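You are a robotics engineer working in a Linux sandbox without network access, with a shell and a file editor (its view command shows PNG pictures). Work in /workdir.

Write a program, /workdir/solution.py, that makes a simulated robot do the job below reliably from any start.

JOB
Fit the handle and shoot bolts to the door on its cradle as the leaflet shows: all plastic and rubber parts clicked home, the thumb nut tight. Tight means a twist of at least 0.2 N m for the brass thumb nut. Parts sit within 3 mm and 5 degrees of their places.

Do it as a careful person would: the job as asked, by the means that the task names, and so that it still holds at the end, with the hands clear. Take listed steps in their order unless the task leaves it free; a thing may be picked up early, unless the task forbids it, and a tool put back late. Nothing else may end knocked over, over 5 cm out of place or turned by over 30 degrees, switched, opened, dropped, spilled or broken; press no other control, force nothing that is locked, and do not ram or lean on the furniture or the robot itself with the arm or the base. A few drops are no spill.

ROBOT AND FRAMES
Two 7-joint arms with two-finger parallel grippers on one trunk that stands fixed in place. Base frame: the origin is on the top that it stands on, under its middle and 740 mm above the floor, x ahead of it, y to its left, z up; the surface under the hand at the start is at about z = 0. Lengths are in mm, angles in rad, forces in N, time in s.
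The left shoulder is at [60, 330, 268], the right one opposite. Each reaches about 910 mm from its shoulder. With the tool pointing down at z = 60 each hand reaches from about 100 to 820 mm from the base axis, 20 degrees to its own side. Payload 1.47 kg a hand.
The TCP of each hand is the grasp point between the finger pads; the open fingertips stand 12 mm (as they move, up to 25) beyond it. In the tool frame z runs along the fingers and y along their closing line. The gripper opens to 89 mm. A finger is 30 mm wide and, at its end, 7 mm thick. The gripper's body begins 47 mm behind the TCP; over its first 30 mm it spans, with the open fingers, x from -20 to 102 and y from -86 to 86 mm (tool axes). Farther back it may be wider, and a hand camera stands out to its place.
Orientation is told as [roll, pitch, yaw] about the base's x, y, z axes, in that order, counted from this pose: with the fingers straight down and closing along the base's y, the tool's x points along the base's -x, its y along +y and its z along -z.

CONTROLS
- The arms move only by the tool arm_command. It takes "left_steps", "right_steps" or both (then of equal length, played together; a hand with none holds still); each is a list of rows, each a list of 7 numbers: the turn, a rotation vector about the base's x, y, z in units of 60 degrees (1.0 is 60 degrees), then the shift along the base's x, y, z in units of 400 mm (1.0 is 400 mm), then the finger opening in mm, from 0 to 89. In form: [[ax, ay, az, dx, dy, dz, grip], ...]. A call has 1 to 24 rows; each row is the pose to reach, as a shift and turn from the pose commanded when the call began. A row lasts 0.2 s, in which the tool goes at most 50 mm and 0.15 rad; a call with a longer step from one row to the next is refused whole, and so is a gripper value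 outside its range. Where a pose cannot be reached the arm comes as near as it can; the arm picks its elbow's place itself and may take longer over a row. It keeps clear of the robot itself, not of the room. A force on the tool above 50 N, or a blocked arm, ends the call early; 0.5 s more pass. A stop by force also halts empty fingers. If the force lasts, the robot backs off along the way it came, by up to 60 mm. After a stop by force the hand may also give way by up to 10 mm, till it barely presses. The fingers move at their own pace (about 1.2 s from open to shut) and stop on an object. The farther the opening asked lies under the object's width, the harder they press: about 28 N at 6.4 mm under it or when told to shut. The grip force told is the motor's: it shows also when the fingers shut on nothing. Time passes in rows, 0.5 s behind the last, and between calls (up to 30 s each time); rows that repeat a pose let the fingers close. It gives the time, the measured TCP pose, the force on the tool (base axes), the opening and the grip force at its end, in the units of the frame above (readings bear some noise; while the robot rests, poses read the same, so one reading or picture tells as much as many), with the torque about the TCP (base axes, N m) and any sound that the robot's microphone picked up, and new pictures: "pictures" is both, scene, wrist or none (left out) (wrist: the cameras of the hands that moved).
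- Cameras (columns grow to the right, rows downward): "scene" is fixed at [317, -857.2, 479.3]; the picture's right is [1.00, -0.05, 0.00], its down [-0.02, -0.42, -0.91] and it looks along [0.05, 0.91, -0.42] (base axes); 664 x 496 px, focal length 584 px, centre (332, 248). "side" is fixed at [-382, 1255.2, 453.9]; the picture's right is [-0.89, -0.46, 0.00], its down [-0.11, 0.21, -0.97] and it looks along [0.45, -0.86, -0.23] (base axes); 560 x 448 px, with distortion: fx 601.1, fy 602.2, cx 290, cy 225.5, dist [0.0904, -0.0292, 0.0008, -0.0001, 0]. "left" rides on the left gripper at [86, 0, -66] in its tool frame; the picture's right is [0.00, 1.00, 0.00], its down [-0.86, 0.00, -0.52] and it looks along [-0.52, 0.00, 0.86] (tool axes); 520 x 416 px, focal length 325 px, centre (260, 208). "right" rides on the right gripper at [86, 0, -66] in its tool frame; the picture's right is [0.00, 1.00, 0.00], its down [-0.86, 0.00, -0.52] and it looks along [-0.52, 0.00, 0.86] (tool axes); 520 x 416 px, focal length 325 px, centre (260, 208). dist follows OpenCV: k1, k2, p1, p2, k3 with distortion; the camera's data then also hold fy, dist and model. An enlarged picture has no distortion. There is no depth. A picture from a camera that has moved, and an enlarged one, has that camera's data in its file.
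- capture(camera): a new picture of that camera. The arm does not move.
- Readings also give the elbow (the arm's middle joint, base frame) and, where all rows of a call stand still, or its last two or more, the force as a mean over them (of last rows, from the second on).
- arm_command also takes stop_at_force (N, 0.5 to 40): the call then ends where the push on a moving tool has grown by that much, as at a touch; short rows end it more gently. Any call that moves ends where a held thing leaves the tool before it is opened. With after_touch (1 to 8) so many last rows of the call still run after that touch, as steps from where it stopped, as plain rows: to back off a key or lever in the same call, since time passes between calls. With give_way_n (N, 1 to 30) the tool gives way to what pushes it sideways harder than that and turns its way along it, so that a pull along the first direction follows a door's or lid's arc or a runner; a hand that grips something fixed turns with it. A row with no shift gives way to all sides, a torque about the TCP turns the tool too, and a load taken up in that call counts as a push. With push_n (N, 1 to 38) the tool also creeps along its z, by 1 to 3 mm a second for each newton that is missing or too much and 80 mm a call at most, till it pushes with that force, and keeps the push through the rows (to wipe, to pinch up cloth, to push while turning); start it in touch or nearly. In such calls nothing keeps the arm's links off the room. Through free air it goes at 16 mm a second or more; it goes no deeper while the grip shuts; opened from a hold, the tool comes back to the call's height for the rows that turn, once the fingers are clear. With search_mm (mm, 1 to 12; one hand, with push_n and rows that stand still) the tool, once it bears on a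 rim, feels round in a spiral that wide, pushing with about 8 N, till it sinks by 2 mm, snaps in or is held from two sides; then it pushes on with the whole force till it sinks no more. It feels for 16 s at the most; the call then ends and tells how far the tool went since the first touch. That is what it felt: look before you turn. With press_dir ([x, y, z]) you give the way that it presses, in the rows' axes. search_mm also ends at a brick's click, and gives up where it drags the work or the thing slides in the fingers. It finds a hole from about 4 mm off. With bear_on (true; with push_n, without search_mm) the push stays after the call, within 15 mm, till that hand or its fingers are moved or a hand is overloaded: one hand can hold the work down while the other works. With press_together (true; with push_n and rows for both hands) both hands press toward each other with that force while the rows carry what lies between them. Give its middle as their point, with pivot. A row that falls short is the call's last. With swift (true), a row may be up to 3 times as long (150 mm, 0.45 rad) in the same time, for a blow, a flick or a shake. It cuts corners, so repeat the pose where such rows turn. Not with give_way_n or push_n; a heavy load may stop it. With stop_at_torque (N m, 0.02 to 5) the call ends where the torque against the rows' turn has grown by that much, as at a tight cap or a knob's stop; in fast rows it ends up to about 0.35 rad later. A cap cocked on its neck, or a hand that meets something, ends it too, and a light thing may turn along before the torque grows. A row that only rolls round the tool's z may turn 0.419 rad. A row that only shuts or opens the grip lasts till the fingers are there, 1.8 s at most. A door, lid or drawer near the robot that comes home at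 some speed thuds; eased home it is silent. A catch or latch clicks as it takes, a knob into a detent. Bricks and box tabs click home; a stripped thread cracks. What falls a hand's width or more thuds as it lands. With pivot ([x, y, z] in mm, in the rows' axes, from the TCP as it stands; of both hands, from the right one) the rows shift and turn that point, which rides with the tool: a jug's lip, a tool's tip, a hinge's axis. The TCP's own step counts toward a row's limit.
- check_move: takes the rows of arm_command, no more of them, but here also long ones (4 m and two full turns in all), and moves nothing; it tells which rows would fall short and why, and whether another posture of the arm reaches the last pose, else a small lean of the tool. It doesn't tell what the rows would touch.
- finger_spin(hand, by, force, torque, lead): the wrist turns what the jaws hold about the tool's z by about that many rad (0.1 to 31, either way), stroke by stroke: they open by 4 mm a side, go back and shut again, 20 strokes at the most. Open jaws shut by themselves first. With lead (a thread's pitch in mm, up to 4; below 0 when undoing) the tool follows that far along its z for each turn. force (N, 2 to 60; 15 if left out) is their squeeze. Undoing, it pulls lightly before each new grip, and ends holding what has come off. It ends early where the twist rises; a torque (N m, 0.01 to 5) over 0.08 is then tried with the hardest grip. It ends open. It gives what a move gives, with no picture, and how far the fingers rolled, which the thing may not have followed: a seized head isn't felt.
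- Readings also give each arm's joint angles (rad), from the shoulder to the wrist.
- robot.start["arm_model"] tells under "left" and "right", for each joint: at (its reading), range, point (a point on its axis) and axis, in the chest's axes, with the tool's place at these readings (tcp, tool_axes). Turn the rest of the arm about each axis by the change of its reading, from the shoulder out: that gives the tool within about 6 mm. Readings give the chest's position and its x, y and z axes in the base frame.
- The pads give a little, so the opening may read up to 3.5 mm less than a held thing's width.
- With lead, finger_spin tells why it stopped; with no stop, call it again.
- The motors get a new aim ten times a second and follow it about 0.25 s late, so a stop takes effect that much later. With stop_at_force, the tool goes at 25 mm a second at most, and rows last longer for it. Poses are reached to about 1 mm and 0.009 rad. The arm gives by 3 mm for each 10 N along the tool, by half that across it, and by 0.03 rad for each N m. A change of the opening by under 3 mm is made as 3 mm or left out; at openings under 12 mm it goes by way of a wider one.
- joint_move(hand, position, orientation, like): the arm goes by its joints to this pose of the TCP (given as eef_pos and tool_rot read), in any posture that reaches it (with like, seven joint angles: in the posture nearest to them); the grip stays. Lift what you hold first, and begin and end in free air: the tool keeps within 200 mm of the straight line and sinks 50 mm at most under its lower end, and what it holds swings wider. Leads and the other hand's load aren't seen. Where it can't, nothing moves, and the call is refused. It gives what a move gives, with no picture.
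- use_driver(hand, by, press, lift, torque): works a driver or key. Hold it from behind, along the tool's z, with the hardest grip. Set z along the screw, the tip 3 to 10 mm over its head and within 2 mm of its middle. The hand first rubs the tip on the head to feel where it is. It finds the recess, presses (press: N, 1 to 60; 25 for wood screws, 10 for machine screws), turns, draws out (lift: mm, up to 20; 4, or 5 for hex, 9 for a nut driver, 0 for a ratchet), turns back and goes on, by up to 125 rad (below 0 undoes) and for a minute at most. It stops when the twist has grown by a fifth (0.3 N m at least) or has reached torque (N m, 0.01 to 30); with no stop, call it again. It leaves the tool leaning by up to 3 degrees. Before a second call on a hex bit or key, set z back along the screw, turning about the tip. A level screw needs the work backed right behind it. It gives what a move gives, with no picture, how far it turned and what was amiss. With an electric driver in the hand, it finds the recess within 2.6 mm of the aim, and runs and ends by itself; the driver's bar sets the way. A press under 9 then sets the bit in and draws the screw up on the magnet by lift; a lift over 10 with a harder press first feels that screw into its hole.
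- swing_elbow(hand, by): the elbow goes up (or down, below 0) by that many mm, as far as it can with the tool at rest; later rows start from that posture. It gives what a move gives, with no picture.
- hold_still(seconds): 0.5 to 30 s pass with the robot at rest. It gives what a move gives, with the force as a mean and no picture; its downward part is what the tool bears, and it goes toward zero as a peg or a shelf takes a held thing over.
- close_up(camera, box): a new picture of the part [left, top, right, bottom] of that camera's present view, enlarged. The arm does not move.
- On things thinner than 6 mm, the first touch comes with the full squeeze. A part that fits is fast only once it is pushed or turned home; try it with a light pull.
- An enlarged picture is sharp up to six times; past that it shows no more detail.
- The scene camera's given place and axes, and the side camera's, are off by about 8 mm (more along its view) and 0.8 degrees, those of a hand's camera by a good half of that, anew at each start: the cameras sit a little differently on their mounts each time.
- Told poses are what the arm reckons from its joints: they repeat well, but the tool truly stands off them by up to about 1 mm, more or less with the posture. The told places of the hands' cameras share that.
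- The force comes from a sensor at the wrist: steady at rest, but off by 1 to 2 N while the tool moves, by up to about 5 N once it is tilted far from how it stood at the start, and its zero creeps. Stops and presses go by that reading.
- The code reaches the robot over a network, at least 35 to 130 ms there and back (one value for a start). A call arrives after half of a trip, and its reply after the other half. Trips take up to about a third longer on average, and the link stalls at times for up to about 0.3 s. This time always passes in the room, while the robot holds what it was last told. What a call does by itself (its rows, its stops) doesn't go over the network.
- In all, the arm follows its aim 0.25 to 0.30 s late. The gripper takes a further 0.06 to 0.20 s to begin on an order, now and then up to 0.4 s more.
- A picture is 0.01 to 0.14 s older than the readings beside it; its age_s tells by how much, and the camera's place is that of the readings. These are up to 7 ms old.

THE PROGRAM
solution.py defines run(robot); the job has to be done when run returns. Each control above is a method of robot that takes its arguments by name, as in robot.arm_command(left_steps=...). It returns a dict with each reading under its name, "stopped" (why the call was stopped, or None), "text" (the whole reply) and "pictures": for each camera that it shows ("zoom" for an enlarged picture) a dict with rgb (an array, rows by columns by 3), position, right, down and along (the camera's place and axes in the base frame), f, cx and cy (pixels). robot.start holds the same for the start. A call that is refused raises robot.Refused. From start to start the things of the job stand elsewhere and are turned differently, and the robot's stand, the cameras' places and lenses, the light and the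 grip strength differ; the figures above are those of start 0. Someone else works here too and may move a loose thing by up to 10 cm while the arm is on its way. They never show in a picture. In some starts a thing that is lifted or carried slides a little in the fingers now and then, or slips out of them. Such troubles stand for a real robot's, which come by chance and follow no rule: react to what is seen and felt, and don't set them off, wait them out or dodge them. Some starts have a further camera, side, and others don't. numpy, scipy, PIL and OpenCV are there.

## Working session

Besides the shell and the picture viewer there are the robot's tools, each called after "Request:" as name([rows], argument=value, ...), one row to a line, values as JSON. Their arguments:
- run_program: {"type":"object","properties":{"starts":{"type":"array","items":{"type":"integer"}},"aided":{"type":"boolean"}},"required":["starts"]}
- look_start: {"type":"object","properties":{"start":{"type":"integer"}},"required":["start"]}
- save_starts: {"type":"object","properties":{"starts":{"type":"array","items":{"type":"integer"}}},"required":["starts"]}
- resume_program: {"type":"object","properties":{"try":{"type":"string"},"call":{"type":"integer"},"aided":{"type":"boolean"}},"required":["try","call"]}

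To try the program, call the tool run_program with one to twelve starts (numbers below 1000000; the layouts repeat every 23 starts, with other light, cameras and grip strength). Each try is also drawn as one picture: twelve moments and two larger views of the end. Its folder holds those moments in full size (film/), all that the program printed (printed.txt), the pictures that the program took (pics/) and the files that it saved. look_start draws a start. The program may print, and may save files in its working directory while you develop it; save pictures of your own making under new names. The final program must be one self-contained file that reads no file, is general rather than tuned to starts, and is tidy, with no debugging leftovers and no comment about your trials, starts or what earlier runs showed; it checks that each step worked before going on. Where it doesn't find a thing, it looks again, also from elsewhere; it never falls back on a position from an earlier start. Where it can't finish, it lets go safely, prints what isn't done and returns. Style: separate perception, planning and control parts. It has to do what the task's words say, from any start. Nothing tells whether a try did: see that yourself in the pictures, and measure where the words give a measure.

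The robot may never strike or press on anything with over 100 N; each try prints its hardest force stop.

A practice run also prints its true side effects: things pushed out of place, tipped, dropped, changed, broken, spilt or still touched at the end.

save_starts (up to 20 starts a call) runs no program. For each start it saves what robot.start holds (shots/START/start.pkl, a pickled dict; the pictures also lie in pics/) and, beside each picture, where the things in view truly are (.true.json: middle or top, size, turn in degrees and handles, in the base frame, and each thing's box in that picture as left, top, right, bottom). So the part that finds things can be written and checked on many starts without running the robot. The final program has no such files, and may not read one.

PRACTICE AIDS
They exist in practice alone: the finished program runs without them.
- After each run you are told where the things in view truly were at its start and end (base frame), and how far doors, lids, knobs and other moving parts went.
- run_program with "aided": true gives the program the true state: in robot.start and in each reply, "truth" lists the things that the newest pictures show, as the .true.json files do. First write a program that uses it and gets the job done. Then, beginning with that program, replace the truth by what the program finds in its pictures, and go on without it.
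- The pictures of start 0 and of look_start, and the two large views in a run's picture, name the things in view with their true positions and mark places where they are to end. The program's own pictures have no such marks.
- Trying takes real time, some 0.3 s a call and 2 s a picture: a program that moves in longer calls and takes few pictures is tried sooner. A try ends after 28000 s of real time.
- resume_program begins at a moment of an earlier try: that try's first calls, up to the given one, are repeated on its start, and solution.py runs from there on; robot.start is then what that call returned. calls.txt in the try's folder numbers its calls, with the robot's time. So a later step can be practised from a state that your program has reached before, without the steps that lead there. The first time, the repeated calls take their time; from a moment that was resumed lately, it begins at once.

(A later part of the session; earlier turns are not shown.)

View /tmp/a.png

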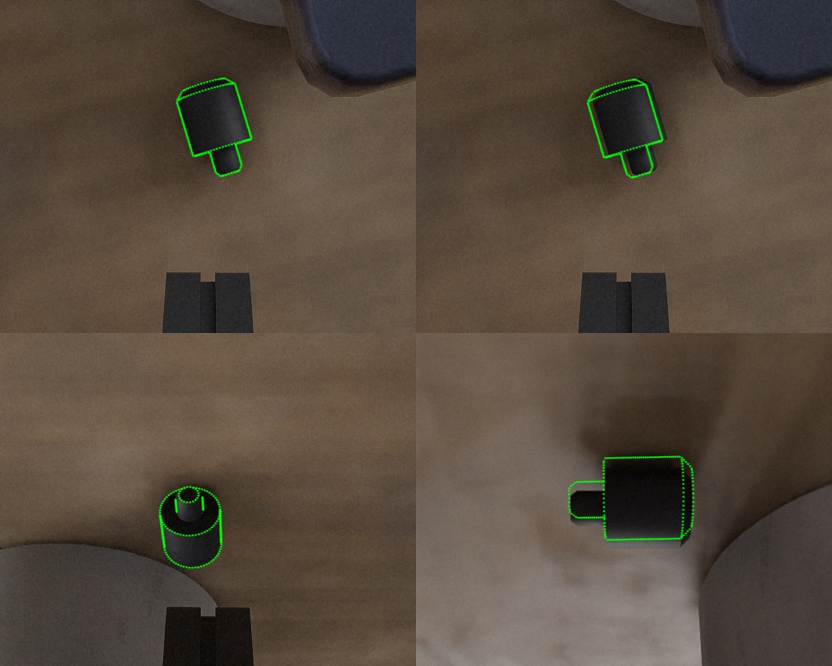

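```bash
cd /workdir && for d in runs/02[7-9]* runs/03[0-9]*; do [ -f $d/out.txt ] && grep -q "heard.*pop" $d/out.txt && { echo "$(basename $d) net $(( $(grep -o "heard': '[^']*'" $d/out.txt | grep -o snap | wc -l) - $(grep -o "heard': '[^']*'" $d/out.txt | grep -o pop | wc -l) ))"; awk '/^done:/{s=$0} /heard.*pop/{print "    after", s, "|", $3,$4,$5,$6,$7,$8,$9,$10,$11; match($0,/heard[^}]*/); print "      ", substr($0,RSTART,RLENGTH)}' $d/out.txt | paste - - | cut -c1-220; }; done; grep -ho "hand out of reach[^}]*" runs/039_start37/out.txt | cut -c1-220 | head -2; grep -ho "heard': '[^']*'" runs/0[23]*/out.txt | sort | uniq -c
```

```text
027_start4 net 9
    after done: put the shoot bolts on their pins | arm_c {'press_dir': [0, 0, -1], 'push_n': 37, 'give_way_n': 2}	       heard': 'snap, pop'
028_start2 net 9
    after done: put the shoot bolts on their pins | arm_c {'press_dir': [0, 0, -1], 'push_n': 25, 'give_way_n': 2}	       heard': 'snap, pop'
029_start12 net 9
    after done: put the shoot bolts on their pins | arm_c {'press_dir': [0, 0, -1], 'push_n': 25, 'give_way_n': 2}	       heard': 'snap, pop'
031_start18 net 9
    after done: put the shoot bolts on their pins | arm_c {'press_dir': [0, 0, -1], 'push_n': 25, 'give_way_n': 2}	       heard': 'snap, pop'
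033_start25 net 9
    after done: put the shoot bolts on their pins | arm_c {'press_dir': [0, 0, -1], 'push_n': 25, 'give_way_n': 2}	       heard': 'snap, pop'
033_start27 net 9
    after done: put the shoot bolts on their pins | arm_c {'press_dir': [0, 0, -1], 'push_n': 25, 'give_way_n': 2}	       heard': 'pop, snap'
033_start29 net 0
    after done: lay the door on the cradle | arm_c {'stop_at_force': 3} r 260.5,31.0,117.1 0.009,0.0,-1.569 F-0.3,-0.1,0.0 g25.3/28 STOP	       heard': 'pop', 'stops so far': '1, the hardest at 66 N'
037_start26 net 9
    after done: put the shoot bolts on their pins | arm_c {'press_dir': [0, 0, -1], 'push_n': 25, 'give_way_n': 2}	       heard': 'snap, pop'
037_start29 net 9
    after done: put the shoot bolts on their pins | arm_c {'press_dir': [0, 0, -1], 'push_n': 25, 'give_way_n': 2}	       heard': 'snap, pop'
039_start39 net 9
    after done: put the shoot bolts on their pins | arm_c {'press_dir': [0, 0, -1], 'push_n': 25, 'give_way_n': 2}	       heard': 'pop'
hand out of reach, approached as far as the arm can': "row 6 (row 6: the arm would meet the robot's body; short by 5.0 mm and 0.0 rad)"
hand out of reach, approached as far as the arm can': "row 6 (row 6: the arm would meet the robot's body; short by 4.0 mm and 0.0 rad)"
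      2 heard': 'pop'
      1 heard': 'pop, snap'
    344 heard': 'snap'
      7 heard': 'snap, pop'
      1 heard': 'snap, snap'
      5 heard': 'thud'
```

```bash
cd /workdir && wc -l src/*.py && ls dev
```

```text
   267 src/10_geometry.py
   305 src/20_shapes.py
   225 src/30_fit.py
   342 src/35_bench.py
    80 src/40_kinematics.py
   462 src/45_planner.py
   193 src/60_control.py
   780 src/70_job.py
  2654 total
body.py
build.py
cases
cases.py
cat.py
cm.py
corr0.pkl
desc.py
drops.py
dump.py
e1.py
e2.py
e3.py
e30.py
e31.py
e32.py
e35.py
e36.py
e37.py
e38.py
e39.py
e40.py
e41.py
e42.py
e43.py
e44.py
e45.py
ease.py
ed.py
exp_door.py
exp_drag.py
exp_washer.py
flip.py
force.py
inhand.py
lib.py
m1.py
m2.py
m3.py
m4.py
m5.py
p1.py
p2.py
p3.py
p4.py
p5.py
p6.py
phys.py
record.py
refused.py
resume.json
resume.py
rp.py
s1.py
sasdump.py
sheet.py
show.py
sim.py
slides.py
sum.sh
t1.py
t2.py
t3.py
t4.py
t5.py
t6.py
t7.py
t8.py
t9.py
trace.py
truth.py
v.py
why.py
xlib.py
```

```bash
cd /workdir && cat src/70_job.py
```

```text
# ======================================================================================
# The job
# ======================================================================================

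class Stuck(Exception):
    """A step cannot be finished."""


def attempts(count, what):
    yield from range(count)
    raise Stuck(f"{what} failed again and again")


class Worker:
    """Looks around the bench and moves parts on it."""

    def __init__(self, robot):
        self.rig, self.bench = Rig(robot), Bench()
        self.hands = self.rig.hands
        self.failed = []  # hands and tool poses that led to trouble
        self.board_moved = False
        self.load = None  # the hand, the part, its pose in the tool frame and its width

    def planner(self, *without):
        return Planner(self.bench, self.hands, without, self.failed)

    def others(self, part, *more):
        return self.bench.solids([part, *more]).near(part.middle, part.kind.radius + 150)

    # ---------------------------------------------------------------- getting about

    def go(self, hand, target, alone=True):
        """Takes a hand to a pose in free air, with the other one out of its way."""
        if alone:
            self.park(self.hands[1 - hand.side])
        if self.load and self.load[0] is hand:
            _, part, held, _ = self.load
            way = self.planner(part).way(hand, target, apply(held, part.shape.points[::4]))
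        else:
            way = self.planner().way(hand, target)
        if way is None:
            raise Trouble(f"there is no free way for the {hand.name} hand")
        hand.follow(*way)

    def park(self, hand):
        if not hand.parked:
            self.go(hand, self.planner().parking(hand), alone=False)
            hand.parked = True

    def face(self, point, reach, pitch, part=None, hands=None, **wishes):
        """Brings a camera to where it sees a point from so far off, and gives its hand."""
        for _ in range(3):
            choice = self.planner(part).viewpoint(hands or self.hands, np.array(point, float), reach, pitch, **wishes)
            if choice is None:
                break
            try:
                self.go(*choice)
                return choice[0]
            except Trouble:
                self.failed.append(choice)
        raise Trouble(f"no camera can be brought to see {np.round(point)}")

    # ---------------------------------------------------------------- looking

    def sweep(self, points, height, heading=0.0):
        """Views straight down on some points, as far as they can be reached."""
        views = []
        for point in points:
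            try:
                hand = self.face(point, height, 0.55, heading=heading)
                views.append(hand.overview())
            except Trouble as trouble:
                print(trouble)
        return views

    def calibrate(self, hand, door):
        """Finds how the hand's camera sits, from views of the door from several sides. Gives the door's pose."""
        for _ in range(3):
            middle, sightings, views = door[:3, 3] * (1, 1, 0), [], []
            towards = (hand.kinematics.shoulder - middle) * (1, 1, 0)
            point = middle + unit(towards) * np.clip(np.linalg.norm(towards) - 550, 0, 110)
            while len(sightings) < 4 and len(views) < 6:
                views.append(self.face(point, 330, 0.25, hands=[hand], unlike=views).look(point, 600))
                found = find_door(views[-1], middle, 130, 130)
                if found.score > 0.38 and found.seen > 150:
                    sightings.append((views[-1], found.pose))
            if len(sightings) >= 3:
                hand.correction, door, spread = mount_correction(sightings)
                if spread < 1.6:
                    return door
        raise Trouble(f"the {hand.name} camera could not be calibrated")

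    def locate(self, shape, views, centre, half_x, half_y, yaws):
        """The pose of a thing that stands flat in a region. Where some views leave doubt, more are added to them."""
        others = Solids(body for thing in self.bench.things for body in thing.solids.bodies)
        found = find_flat(shape, views, centre, half_x, half_y, yaws, others)
        for heading, aside in ((PI, 0), (PI / 2, 100), (-PI / 2, -100)):
            if found.score < 0.4:
                views += self.sweep([centre + aside * X], 440, heading)
                found = find_flat(shape, views, centre, half_x, half_y, yaws, others)
        if found.score < 0.25:
            raise Trouble("the cradle, the kit board or the bolt rest was not found")
        return found.pose

    def explore(self):
        for _ in attempts(3, "looking at the bench"):
            self.bench.clear()
            try:
                return self.map_bench()
            except Trouble as trouble:
                print(trouble)

    def map_bench(self):
        """Finds the door, calibrates the cameras on it, and maps the bench around it."""
        bench = self.bench
        for hand in self.hands:
            self.park(hand)
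        views = []
        for y, heading in ((-150, 0), (200, 0), (-500, 0), (0, PI), (-350, PI), (450, 0), (-750, 0)):
            views += self.sweep([(350, y, 0)], 520, heading)
            found = find_door(views[-1], (440, y, 0), 200, 400) if views else Fit(None, 0, 0)
            if found.score > 0.38 and found.seen > 200:
                break
        else:
            raise Trouble("the door was not found")
        door = found.pose
        for hand in self.hands[::-1]:
            hand.jaws(0)
            door = self.calibrate(hand, door)
            own = [y for y in door[1, 3] + np.array([50, -210, -470, 310]) if (y > 40) == (hand.side == 0)]
            views += self.sweep([(330, y, 0) for y in own if abs(y - views[0].eye[1]) > 60], 520)
        for view in views:
            view.pose = view.told @ min(self.hands, key=lambda hand: hand.name != view.camera).correction
        bench.door = bench.add(DOOR, door)
        bench.cradle = bench.add(CRADLE, self.locate(CRADLE, views, (280, door[1, 3], 0), 110, 150, SQUARE))
        bench.find_neighbours(views)
        x, y, _ = bench.cradle.pose[:3, 3]
        bench.board = bench.add(BOARD, self.locate(BOARD, views, (x + 20, y - 320, 0), 100, 120, SQUARE))
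        bench.add(RACK, self.locate(STOCKED_RACK, views, (330, y + 310, 0), 230, 120, np.arange(-12, 13) * 0.05))
        bench.scan(views, KINDS)

    def see_board(self):
        """Looks again where the kit board lies, if it may have been dragged."""
        board, moved, self.board_moved = self.bench.board, self.board_moved, False
        if moved:
            views = self.sweep([board.middle], 340)
            yaws = yaw_of(board.pose) + np.array([-0.06, 0, 0.06])
            found = find_flat(BOARD, views, board.middle, 24, 24, yaws, self.bench.solids([board]), cell=2.0)
            if found.score > 0.3:
                board.pose = found.pose

    def searches(self, kind):
        """Looks for a kind of part in ever more thorough ways, pausing after each."""
        x, y, _ = self.bench.cradle.pose[:3, 3]
        for height, heading, xs, ys, thorough in (
                (520, PI, [350], (40, -220, -480, 300), False),
                (280, 0, [x], (-110, 110), True),
                (360, PI / 2, [170, 480], (-450, -230, -10, 210, 400), True),
                (360, -PI / 2, [120, 340, 560], (-520, -310, -100, 110, 320), True)):
            for point in itertools.product(xs, np.add(ys, y), [0]):
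                self.bench.scan(self.sweep([point], height, heading), [kind], thorough)
                yield

    def inspect(self, part):
        """Looks at a part from close by and notes its pose; tells whether it is there."""
        kind, middle, others = part.kind, part.middle, self.others(part)
        reach, width, radius = 190 + kind.radius, 2 * kind.radius + 60, min(kind.radius, 25)
        headings = [wrap(yaw_of(part.pose) + PI / 2, PI) + a for a in (0, PI)] if kind is BOLT else [None, None]
        hand = self.face(middle, reach, 0.25, part, radius=radius, heading=headings[0])
        views = [hand.look(middle, width)]
        found = resting = pose_from_one(kind, part.pose, views[0], others)
        doubtful = part.failures or found.seen < 60 or (kind in LONG_KINDS and lies_over(self.bench.cradle, part))
        if doubtful or found.score * outline_share(kind, found.pose, views[0], others) < 0.5:
            hints = [found.pose, part.pose] if found.score > 0.45 else [part.pose, found.pose]
            hand = self.face(middle, reach, 0.1, part, radius=radius, unlike=views, heading=headings[1])
            views.append(hand.look(middle, width))
            found = pose_from_two(kind, hints, views, others)
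            share = np.mean([outline_share(kind, found.pose, view, others) for view in views])
            if found.score * max(share, 0.55) < (0.22 if kind is HANDLE else 0.3) or share < 0.22 or found.seen < 70:
                self.bench.dismiss(part)
                self.bench.scan([hand.overview()], [kind], thorough=kind in LONG_KINDS or part.score == 1)
                return False
            if kind in SMALL_KINDS and resting.score > 0.5 and kind.misfit(found.pose, resting.pose) < 3.2:
                found = resting
        part.pose, part.views, part.score = found.pose, views, 1.0
        self.bench.drop_doubles(part)
        return True

    def find(self, kind, near):
        """A loose part of a kind, seen from close by. One that is near a point comes first.

        Looks at doubtful sightings take turns with views of other places.
        """
        searches = self.searches(kind)
        for look in range(100):
            part = min(self.bench.loose([kind]), default=None,
                       key=lambda p: (np.linalg.norm(p.middle - near) > 30, p.failures // 2, not p.views))
            if part is None or (part.score < 0.35 and look % 2):
                if next(searches, "none left") == "none left" and part is None:
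                    break
            elif part.views or self.inspect(part):
                return part
        raise Stuck(f"no {kind.name} was found")

    # ---------------------------------------------------------------- handling

    def check_load(self):
        hand, part, held, width = self.load
        part.pose = hand.pose @ held
        if not hand.holds(width):
            raise Trouble(f"the fingers don't hold the {part.kind.name} as they should")

    def pick(self, part, grip):
        """Takes a part and lifts it a little. Tells False if a light pull shows that it is fast."""
        hand, kind = grip.hand, part.kind
        self.go(hand, shifted(grip.tool, HEADROOM * Z))
        hand.jaws(grip.opening)
        view, part.views = hand.look(part.middle, 2 * kind.radius + 40), []
        found = fit(kind.shape, grip.part, [view], RESTING, (4, 2, 1, 0.5), self.others(part))
        if found.seen > 25 and (found.score < 0.35 or kind.misfit(found.pose, grip.part) > 4):
            raise Trouble(f"the {kind.name} is not where it was seen")
        held = inverse(grip.tool) @ grip.part
        tool = found.pose @ inverse(held) if found.seen > 25 else grip.tool
        closing = tool[:3, 1]
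        if abs(closing[2]) > 0.15:
            hand.move(shifted(tool, 15 * unit(Z - closing[2] * closing)), stride=5, stop_at_force=5)
        dip = grip.room + 2.5 if kind in THIN_KINDS and grip.room < 2 else 0  # thin parts are taken at the ground
        hand.move(shifted(tool, -dip * Z), stride=5, stop_at_force=3 if dip else 5)
        if distance(hand.pose, shifted(tool, -dip / 2 * Z)) > 2.5 + dip / 6:
            raise Trouble(f"the fingers met something on their way to the {kind.name}")
        hand.jaws(0)
        if not hand.holds(grip.width):
            hand.jaws(grip.opening)
            raise Trouble(f"the fingers did not shut on the {kind.name} as they should")
        offset = apply(inverse(hand.pose), tool[:3, 3]) * (1, 0, 1)
        self.load, self.rig.loss = (hand, part, shifted(held, offset), grip.width), {}
        if not self.lift(grip.opening):
            return False
        self.check_load()
        return True

    def lift(self, opening):
        """Raises the load a little. Lets go, and tells False, if a light pull shows that it is fast on the door."""
        hand, part = self.load[:2]
        if self.bench.door.solids.clearance(part.middle[None])[0] < 40 and part.middle[2] > CRADLE_TOP:
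            start = hand.pose
            for _ in range(3):
                hand.move(shifted(start, 9 * Z), stride=2, stop_at_force=4)
                if hand.pose[2, 3] > start[2, 3] + 4:
                    break
            else:
                self.let_go(opening)
                return False
        hand.rise(30)
        return True

    def let_go(self, opening):
        hand, part, held, _ = self.load
        part.pose, self.load = hand.pose @ held, None
        hand.jaws(opening)
        hand.rise(HEADROOM)

    def hover(self, grip, berths):
        """Carries the load over its berth and looks how it sits in the fingers.

        Where it has slid, another way to place it is planned. Gives the grip and the view.
        """
        hand, part, held, width = self.load
        planner = self.planner(part)
        for _ in range(4):
            below = planner.coarse.room_at([grip.part], part.shape.points[::4])[0, 0]
            self.go(hand, shifted(grip.tool, (max(-below, 0) + 24) * Z))
            self.check_load()
            view = hand.look((part.middle + apply(grip.part, part.kind.middle)) / 2, 2 * part.kind.radius + 70)
            found = pose_in_hand(part.kind, part.pose, hand.pose, view)
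            slid = part.kind.misfit(found.pose, part.pose) > part.kind.tolerance
            held = inverse(hand.pose) @ found.pose
            self.load = hand, part, held, width
            self.check_load()
            if not slid:
                return grip, view
            grip = (planner.placement(hand, part.kind, held, width, [grip.berth])
                    or planner.placement(hand, part.kind, held, width, berths)
                    or planner.placement_aside(hand, part, held, width))
            if grip is None:
                break
        raise Trouble(f"the {part.kind.name} has slid in the fingers")

    def seat_in_sight(self, part, seat, anchor, views):
        """A part's seat as some views show it. A shoot bolt's tip is aimed at its notch in the door's wall."""
        seen = seat_as_seen(seat, anchor, views, self.others(part, anchor) + part.solids)
        if part.kind is not BOLT:
            return seen
        door = self.bench.door
        notch = seat_as_seen(seat @ at(180), door, views, self.others(part, door) + part.solids)
        return pose(align(seen[:3, 0], (notch - seen)[:3, 3]) @ seen[:3, :3], seen[:3, 3])

    def lower(self, hand, target, grip):
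        """Lowers the load till it is home or nearly. Where it catches, the hand yields, then feels for the hole."""
< truncated lines 300-482 >
...nd, seats, fasten):
        """Brings a part to the first of some seats and makes it fast there; gives the seat that it has filled."""
        self.rig.clicks, tries = 0, 0
        for _ in attempts(24, f"fitting a {kind.name}"):
            try:
                part, fast = self.find(kind, apply(seats[0].pose, kind.middle)), False
                berth = min(seats, key=lambda berth: distance(berth.pose, part.pose))
                seat = self.seat_under(part, berth)
                if seat is None or berth is not seats[0] or tries >= 2:
                    self.rig.clicks, tries = 0, 0
                    fast = not self.carry(part, seats) and seat is not None
                    if not fast:
                        continue
                tries += 1
                if fasten is None or fasten(part, berth._replace(pose=seat)) or (fast and kind is not NUT):
                    part.loose, part.pose = False, part.pose if kind is CRANK else kind.twin(seat, part.pose)
                    return berth
                part.views = []
            except Trouble as trouble:
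                print(trouble)

    def fit_parts(self, kind, seats, fasten=None):
        """Fills some seats in their order. Those that are still free can hold a part while it is gripped anew."""
        while seats:
            filled = self.fit_part(kind, seats, fasten)
            seats = [berth for berth in seats if berth is not filled]

    def bring_tips(self, part, point, gap, opening, leans):
        """Brings the fingertips over a point of a seated part. Gives the hand and the pose that touches it."""
        choice = self.planner(part).touch(point, gap, opening - gap, leans)
        if choice is None:
            raise Trouble(f"the fingers can't get at the {part.kind.name}")
        hand, tool = choice
        try:
            self.go(hand, shifted(tool, HEADROOM * Z))
        except Trouble:
            self.failed.append(choice)
            raise
        hand.jaws(opening)
        return choice

    def press(self, part, berth):
        """Presses a part home with the fingertips; tells whether it clicked."""
        point = apply(berth.pose, part.shape.solids.corners[:, 2].max() * Z)
        gap = 15.0 if part.kind is BUSH else 0.0
        hand, tool = self.bring_tips(part, point, gap, gap, np.radians((0,) if gap else (0, 8, -8, 16, -16)))
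        hand.move(shifted(tool, (berth.perch + 3.5) * Z), stride=5, stop_at_force=5)
        if distance(hand.pose, tool) < berth.perch + 6:
            for push in (13, 25, 37):
                hand.bear_down(6, push_n=push, give_way_n=2)
                if self.rig.clicks > 0:
                    break
            else:
                hand.change_push(43 - max(hand.force[2], 35))
            hand.change_push(-max(hand.force[2], 0))
        hand.rise(HEADROOM)
        if self.rig.clicks < 1:
            self.failed.append((hand, tool))
        return self.rig.clicks > 0

    def tighten(self, nut, berth):
        """Runs the nut down the stud; tells whether it then resists a twist of over 0.2 N m."""
        lowest = berth.pose[2, 3] + 4
        hand, tool = self.bring_tips(nut, np.r_[nut.pose[:2, 3], max(nut.pose[2, 3] + 4, lowest)], 24.8, 38.0, [0.0])
        hand.reach(tool, stride=5, stop_at_force=5)
        twist = 0.0
        for _ in range(7):
            reply = self.rig.call("finger_spin", hand=hand.name, by=31, force=20, torque=0.27, lead=1)
            hand.opening = hand.gap
            hand.move(shifted(hand.pose, max(lowest + fingertip(24.8) - hand.pose[2, 3], 0) * Z))
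            if reply["stopped"] and "twist" in reply["stopped"]:
                twist = self.try_twist(hand)
                if twist > 0.215:
                    break
        hand.rise(60)
        view = hand.look(apply(berth.pose, NUT.middle), 70)
        axis = pose(berth.pose[:3, :3], np.r_[berth.anchor.pose[:2, 3], berth.pose[2, 3]])
        seat = seat_as_seen(axis, berth.anchor, [view], self.others(nut, berth.anchor))
        found = fit(NUT.shape, seat, [view], (0.01, 0.01, 0.01, 0.3, 0.3, 4), (4, 2, 1, 0.5), self.others(nut))
        nut.pose = found.pose
        print(f"the thumb nut resists {twist:.2f} N m, {found.pose[2, 3] - seat[2, 3]:.1f} mm above its seat")
        return twist > 0.215 and found.pose[2, 3] - seat[2, 3] < 3.5

    def try_twist(self, hand):
        """Turns the nut on with the hardest grip, and gives the largest twist that it resisted."""
        opening, twists = hand.opening, []
        hand.jaws(0)
        rest = hand.twist
        for _ in range(4):
            self.rig.play({hand: [hand.pose @ at(yaw=0.012 * k) for k in (1, 2, 2)]})
            twists.append(abs(hand.twist - rest))
            if twists[-1] > 0.25:
                break
        hand.jaws(opening)
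        return max(twists)

    # ---------------------------------------------------------------- the door

    def clear_cradle(self):
        """Moves aside the loose parts that lie on the cradle or in the door."""
        bench = self.bench
        bench.scan(self.sweep([bench.cradle.pose[:3, 3]], 400), SMALL_KINDS)
        for _ in attempts(20, "clearing the cradle"):
            parts = [part for part in bench.loose() if lies_over(bench.cradle, part) or lies_over(bench.door, part)]
            if not parts:
                return
            try:
                if parts[0].views or self.inspect(parts[0]):
                    self.carry(parts[0])
            except Trouble as trouble:
                print(trouble)

    def nest_handle(self):
        """Puts the handle into its nest, or sees to it that it still lies there."""
        self.clear_cradle()
        for handle in self.bench.fitted(HANDLE):
            handle.loose, handle.views = True, []
        # Aimed at the tab by the spindle: one that met the lever's end would tilt the handle in the fingers.
        seat = self.bench.cradle.pose @ at(SPINDLE_X, 1.0, CRADLE_FLOOR, -PI / 2)
        self.fit_parts(HANDLE, [Berth(seat, 2.5, self.CARE, self.bench.cradle)])

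    def see_door(self):
        """The door's pose, from above its last known place."""
        bench, door = self.bench, self.bench.door
        others, middle, views = bench.solids([door]), door.pose[:3, 3], []
        for heading in (0, PI, PI / 2, -PI / 2):
            views += self.sweep([middle], 420, heading)
            poses = [door.pose, shifted(door.pose, -middle[2] * Z)]
            poses += [bench.cradle.pose @ at(z=CRADLE_TOP + height) for height in (0, 8)]
            poses += [find_door(view, middle * (1, 1, 0), 130, 130).pose for view in views[-1:]]
            found = best_fit(DOOR, poses, views[-1:], (0.05, 0.05, 0.05, 6, 6, 3), (6, 3, 1.5, 0.8), others)
            if found.score < 0.36 and len(views) > 1:
                found = find_fallen_door(views, middle, others)
            if found.score > (0.36 if len(views) < 3 else 0.28) and found.seen > 200:
                return found.pose
        raise Stuck("the door is lost from sight")

    def set_jaws(self, opening):
        for hand in self.hands:
            hand.opening = opening
        self.rig.play({hand: [hand.pose] for hand in self.hands})

    def grip_door(self, grips):
        """Shuts both hands on the door's wall, and gives their poses in the door's frame."""
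        door, targets = self.bench.door, {}
        for hand in self.hands:
            found = fit(DOOR, door.pose, [hand.look(apply(hand.pose, (0, 0, 70)), 300)],
                        (0.003, 0.003, 0.01, 3, 3, 0.5), (4, 2, 1, 0.5), self.bench.solids([door]))
            planned, seen = door.pose @ grips[hand], found.pose @ grips[hand]
            if found.score < 0.3 or distance(seen, planned) > 5:
                raise Trouble("the door is not where it was seen")
            targets[hand] = pose(planned[:3, :3], seen[:3, 3])
        if self.rig.move(targets, stride=5, stop_at_force=6):
            raise Trouble("the fingers met something on their way to the door")
        self.set_jaws(0)
        return {hand: inverse(door.pose) @ hand.pose for hand in self.hands}

    def move_door(self, grips, target, **options):
        """Takes the held door to a pose, and notes how far it has come; tells why it was stopped."""
        if not all(0.7 < hand.gap < 5 for hand in self.hands):
            raise Trouble("the fingers don't hold the door as they should")
        stopped = self.rig.move({hand: target @ grip for hand, grip in grips.items()}, **options)
        lag = np.mean([(hand.pose - target @ grip)[:3, 3] for hand, grip in grips.items()], axis=0)
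        self.bench.door.pose = shifted(target, lag)
        return stopped

    def lift_door(self, grips, goal):
        """Takes the held door up and over to another place, where it clears the spindle."""
        start = self.bench.door.pose
        first, last = (shifted(T, (112 - apply(T, DOOR.solids.corners)[:, 2].min()) * Z) for T in (start, goal))
        across = difference(last, first)
        shares = np.linspace(0, 1, int(np.linalg.norm(across[:3]) / 0.12) + 2)
        for waypoint in (shifted(start, 12 * Z), *(moved(first, share * across) for share in shares)):
            if self.move_door(grips, waypoint, stride=25):
                raise Trouble("the door slipped or met something on its way")

    def set_door_down(self):
        """Lowers the hands that still hold the door till it rests on something."""
        for _ in range(2):
            ends = {hand: shifted(hand.pose, (28 - hand.pose[2, 3]) * Z) for hand in self.hands if 0.7 < hand.gap < 12}
            if not ends or "left the tool" not in (self.rig.move(ends, stride=5, stop_at_force=6) or ""):
                return

    def carry_door(self, goal, home):
        """Lifts the door with both hands and lowers it at a goal. Where it catches on the spindle, it goes home."""
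        door = self.bench.door
        grips = self.planner(door).door_grips([door.pose, goal, home])
        if grips is None:
            raise Trouble("no way was found to hold the door")
        for hand in sorted(self.hands, key=lambda hand: hand.parked):
            self.go(hand, shifted(door.pose @ grips[hand], 60 * Z), alone=False)
        self.set_jaws(18)
        try:
            grips = self.grip_door(grips)
            self.lift_door(grips, goal)
            views = [hand.look(apply(hand.pose, (0, 0, 30)), 300) for hand in self.hands]
            above = door.pose
            found = fit(DOOR, above, views, (0.02, 0.02, 0.02, 3, 3, 3), (6, 3, 1.5, 0.8))
            if found.score > 0.35 and door_misfit(found.pose, above) > 2.5:
                grips = {hand: inverse(found.pose) @ hand.pose for hand in self.hands}
                self.move_door(grips, shifted(goal, (above - goal)[2, 3] * Z), stride=10)
            for _ in range(2):
                self.move_door(grips, shifted(goal, -Z), stride=4.5, stop_at_force=8)
            if door.pose[2, 3] > CRADLE_TOP + 10:
                self.lift_door(grips, home)
                self.move_door(grips, shifted(home, 20 * Z), stride=25)
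                raise Trouble("the door caught on the spindle")
        except Trouble:
            self.set_door_down()
            raise
        finally:
            self.set_jaws(18)
            self.rig.move({hand: shifted(hand.pose, 70 * Z) for hand in self.hands}, stride=30)

    def lay_door(self):
        """Lays the door on the cradle. One that has come down elsewhere first goes back, to show the handle."""
        door, seat = self.bench.door, self.bench.cradle.pose @ at(z=CRADLE_TOP)
        home = door.pose
        self.clear_cradle()
        for attempt in attempts(9, "laying the door on the cradle"):
            door.pose = self.see_door()
            misfit, on_bench = door_misfit(door.pose, seat), apply(door.pose, DOOR.solids.corners)[:, 2].max() < 32
            if misfit < 3.5:
                door.pose = seat
                return
            if on_bench:
                home = door.pose
                if attempt:
                    self.nest_handle()
            try:
                self.carry_door(seat if on_bench or misfit < 16 else home, home)
            except Trouble as trouble:
                print(trouble)

    # ---------------------------------------------------------------- the steps

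    def steps(self):
        """The leaflet's steps in their order, each with what does it."""
        bench = self.bench

        def last(kind):
            return bench.fitted(kind)[-1]

        def hub(kind):
            return apply(inverse(bench.door.pose), last(kind).pose[:3, 3])[:2]

        def pin(side):
            crank = CRANK.twin(last(CRANK).pose, bench.door.pose)
            return apply(inverse(bench.door.pose) @ crank, (20 * side, 0, 0))[:2]

        def bolts():
            for side in (-1, 1):
                x, y = pin(side)
                yaw = np.arctan2(-180 * side - y, SPINDLE_X + 20 * side - x)
                self.fit_parts(BOLT, [self.seat(x, y, BOSS_TOP, 4, last(CRANK), yaw=yaw)])

        def lay(kind, z, release, anchor):
            self.fit_parts(kind, [self.seat(*hub(anchor), z, release, last(anchor))])

        def click(kind, places, z, anchor):
            self.fit_parts(kind, [self.seat(*place, z, 2.5, anchor, perch=1.7) for place in places], self.press)

        def nut():
            self.fit_parts(NUT, [self.seat(*hub(CRANK), 33, 6.5, last(CRANK), perch=6)], self.tighten)

        return [("look at the bench", self.explore),
                ("put the handle into its nest", self.nest_handle),
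                ("lay the door on the cradle", self.lay_door),
                ("click the bush home", lambda: click(BUSH, [hub(HANDLE)], 6, last(HANDLE))),
                ("put the crank on the spindle", lambda: lay(CRANK, 14, 0.5, HANDLE)),
                ("put the shoot bolts on their pins", bolts),
                ("click the clips home", lambda: click(CLIP, [pin(-1), pin(1)], 22, last(CRANK))),
                ("click the bolt guides home", lambda: click(GUIDE, GUIDE_BOSSES, BOSS_TOP, bench.door)),
                ("put the washer on", lambda: lay(WASHER, 30, 3, CRANK)),
                ("tighten the thumb nut", nut),
                ("click the buffers home", lambda: click(BUFFER, BUFFER_BOSSES, 12, bench.door))]

    def work(self):
        """Does the steps; gives those that are not done."""
        steps = self.steps()
        try:
            while steps:
                steps[0][1]()
                print("done:", steps.pop(0)[0])
        except (Stuck, Trouble) as trouble:
            print(trouble)
        for hand in self.hands:
            try:
                if self.load and self.load[0] is hand:
                    self.recover(hand)
                self.park(hand)
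            except Trouble as trouble:
                print(trouble)
        return [name for name, _ in steps]


def run(robot):
    undone = Fitter(robot).work()
    print("NOT DONE: " + "; ".join(undone) if undone else "All steps are done.")
```

```bash
cd /workdir && sed -n 296,486p src/70_job.py
```

```text
        return pose(align(seen[:3, 0], (notch - seen)[:3, 3]) @ seen[:3, :3], seen[:3, 3])

    def lower(self, hand, target, grip):
        """Lowers the load till it is home or nearly. Where it catches, the hand yields, then feels for the hole."""
        part, anchor = self.load[1], grip.berth.anchor

        def height():
            return hand.pose[2, 3] - target[2, 3]

        def sink(to):
            return hand.move(shifted(target, to * Z), stride=4.5, stop_at_force=3)

        top, bottom = height(), -min(grip.berth.release + 1, grip.room - 0.3)
        hand.move(shifted(target, (top - 11) * Z))
        stopped = sink(top - 20) or sink(bottom)
        if anchor is None or not stopped or height() < 0.6:
            return True
        self.board_moved |= anchor is self.bench.board
        steady = anchor is not self.bench.board and part.kind not in (WASHER, HANDLE)
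        yielding, feeling = {"push_n": 6, "give_way_n": 1.5}, {"push_n": 8, "search_mm": 3}
        for push in [yielding] + [feeling if steady else yielding] * 2:
            hand.bear_down(4, **push)
            hand.change_push(-0.85 * max(hand.force[2], 0))
            self.check_load()
            if height() > 1.6:
                hand.move(shifted(hand.pose, (bottom - height()) * Z), stride=4.5, stop_at_force=3)
            if height() < 1.6 or distance(hand.pose, shifted(target, height() * Z)) > 6:
                break
        return height() < 1.6

    def place(self, grip, berths=()):
        """Puts the load down at a berth, lets go and looks whether it is there."""
        hand, part = self.load[:2]
        for nearer in (0.0, 1.4, -1.4):
            grip, view = self.hover(grip, berths)
            berth, seat = grip.berth, grip.part
            if berth.anchor:
                seat = self.seat_in_sight(part, seat, berth.anchor, [view])
            held = self.load[2]
            if not part.kind.folds:
                seat = pose(align((grip.tool @ held)[:3, 2], seat[:3, 2]) @ (grip.tool @ held)[:3, :3], seat[:3, 3])
            target = shifted(seat @ inverse(held), nearer * unit(np.cross(grip.tool[:3, 1], Z)))
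            if self.lower(hand, target, grip):
                break
            if not self.lift(grip.opening):
                return
        else:
            raise Trouble(f"the {part.kind.name} did not go into its place")
        self.let_go(grip.opening)
        lying = shifted(seat, (berth.perch - berth.release) * Z)
        view = hand.look(apply(lying, part.kind.middle), 2 * part.kind.radius + 50)
        found = fit(part.shape, lying, [view], (0.02, 0.02, 0.1, 2, 2, 0.5), (2.5, 1.2, 0.6), self.others(part))
        part.pose, part.failures = lying, 0
        if found.score > 0.42 and part.kind.misfit(found.pose, lying) < 5:
            part.pose, part.views = found.pose, [view] * (found.score > 0.5 and part.kind in SMALL_KINDS)

    def carry(self, part, seats=()):
        """Takes a part one stage towards the first of some seats, or aside. Tells False if it proves to be fast."""
        self.see_board()
        planner = self.planner(part)
        _, first, second = planner.journey(part, seats)
        if first is None or part.failures % 4 == 3:
            part.failures += 1
            self.make_room(part, seats)
            return True
        grip = first
        try:
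            if not self.pick(part, first):
                return False
            grip = second
            self.place(second, [*seats, *planner.stands(part.kind)])
        except Trouble:
            self.failed.append((grip.hand, grip.tool))
            part.failures += 1
            self.recover(grip.hand)
            raise
        return True

    def recover(self, hand):
        """Frees a hand after trouble, setting down what it holds on a free spot."""
        if not self.load:
            return hand.rise(30)
        _, part, held, width = self.load
        part.pose, tips = hand.pose @ held, apply(hand.pose, [fingertip(hand.gap) * Z])
        if not hand.holds(width) and self.others(part).clearance(tips)[0] < 15:
            return self.let_go(max(width, hand.gap) + 5)  # the fingers may have shut on something else
        if not self.lift(width + 5):
            return
        for _ in range(3):
            part.pose = hand.pose @ held
            grip = hand.gap > 1.5 and self.planner(part).placement_aside(hand, part, held, hand.gap + 2)
            try:
                if grip:
                    self.go(hand, shifted(grip.tool, 40 * Z))
                break
            except Trouble:
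                self.failed.append((hand, grip.tool))
        if hand.gap > 1.5:
            hand.move(shifted(hand.pose, -hand.pose[2, 3] * Z), stride=5, stop_at_force=3)
            self.let_go(min(hand.gap + 12, 89))
        else:
            part.pose, self.load = self.rig.loss.get(hand, hand.pose) @ held, None
            part.pose = shifted(part.pose, (self.others(part).level_under(part.middle) + 8 - part.middle[2]) * Z)

    def shove(self, part):
        """Pushes or drags a part to where it lies more freely; tells whether there was a way to."""
        choice = self.planner(part).shove(part)
        if choice is None:
            return False
        hand, tool, shift, dragging = choice
        try:
            self.go(hand, shifted(tool, HEADROOM * Z))
            hand.jaws(0)
            start = tool
            flat = part.kind in THIN_KINDS and self.others(part).level_under(part.middle) > part.middle[2] - 4
            if dragging or flat:
                hand.move(shifted(tool, -4 * Z), stride=3, stop_at_force=2)
                start = hand.pose if distance(hand.pose, tool) < 5 else tool
            hand.reach(start, stride=5, stop_at_force=5)
            if dragging:
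                hand.change_push(3 - max(hand.force[2], 0))
                start = hand.pose
                hand.move(shifted(start, shift), stride=3, stop_at_force=14)
            else:
                hand.move(shifted(start, shift + 3 * unit(shift)), stride=5, stop_at_force=6)
            part.pose = shifted(part.pose, (hand.pose - start)[:3, 3] * (1, 1, 0))
            hand.move(shifted(hand.pose, 4 * Z if dragging else -3 * unit(shift)))
        except Trouble:
            self.failed.append((hand, tool))
            raise
        finally:
            part.views = []
            hand.rise(HEADROOM)
        return True

    def clear_away(self, part):
        """Carries or pushes aside a part that is in the way; tells whether there was a way to."""
        if not (part.views or self.inspect(part)):
            return True
        if self.planner(part).journey(part)[1] is None:
            part.failures += 2
            return self.shove(part)
        self.carry(part)
        part.failures += 1
        return True

    def make_room(self, part, seats):
        """Helps a part that can't be taken: by moving aside a loose part near it or its goal, or by pushing it."""
        if part.failures == 1:
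            part.views = []
            return
        places = np.array([part.middle] + [apply(seat.pose, part.kind.middle) for seat in seats[:1]])
        spans = {other: np.linalg.norm(places - other.middle, axis=1).min() - other.kind.radius
                 for other in self.bench.loose() if other is not part and other.failures < 2}
        near = sorted((other for other in spans if spans[other] < 70), key=spans.get)[:3]
        in_way = (other for other in near if part.failures > 4
                  or other.kind not in THIN_KINDS and self.planner(part, other).journey(part, seats)[1])
        if not (any(map(self.clear_away, in_way)) or self.shove(part) or any(map(self.clear_away, near))):
            part.views = []
            if part.failures > 4:
                self.bench.dismiss(part)
            raise Trouble(f"no way was found to take the {part.kind.name}")


class Fitter(Worker):
    """Does the leaflet's steps."""

    CARE = 10.0

    def seat(self, x, y, z, release, anchor, perch=0.0, yaw=0.0):
        """A berth given in the frame of the door."""
        return Berth(self.bench.door.pose @ at(x, y, z, yaw), release, self.CARE, anchor, perch)

    def seat_under(self, part, berth):
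        """A berth's pose as the views of a part show it, if they show the part at home or perched there."""
        kind = part.kind
        if np.linalg.norm(part.middle - apply(berth.pose, kind.middle)) > 15:
            return None
        seat = self.seat_in_sight(part, berth.pose, berth.anchor, part.views)
        sight = part.middle - part.views[0].eye  # a single view doesn't tell how far off the part is
        for height in (0, berth.perch):
            rise = np.clip(apply(seat, kind.middle)[2] + height - part.middle[2], -2.5, 2.5) * (len(part.views) == 1)
            if kind.misfit(shifted(part.pose, rise * sight / sight[2]), shifted(seat, height * Z)) < kind.tolerance:
                return seat
        return None

    def fit_part(self, kind, seats, fasten):
        """Brings a part to the first of some seats and makes it fast there; gives the seat that it has filled."""
        self.rig.clicks, tries = 0, 0
        for _ in attempts(24, f"fitting a {kind.name}"):
            try:
```

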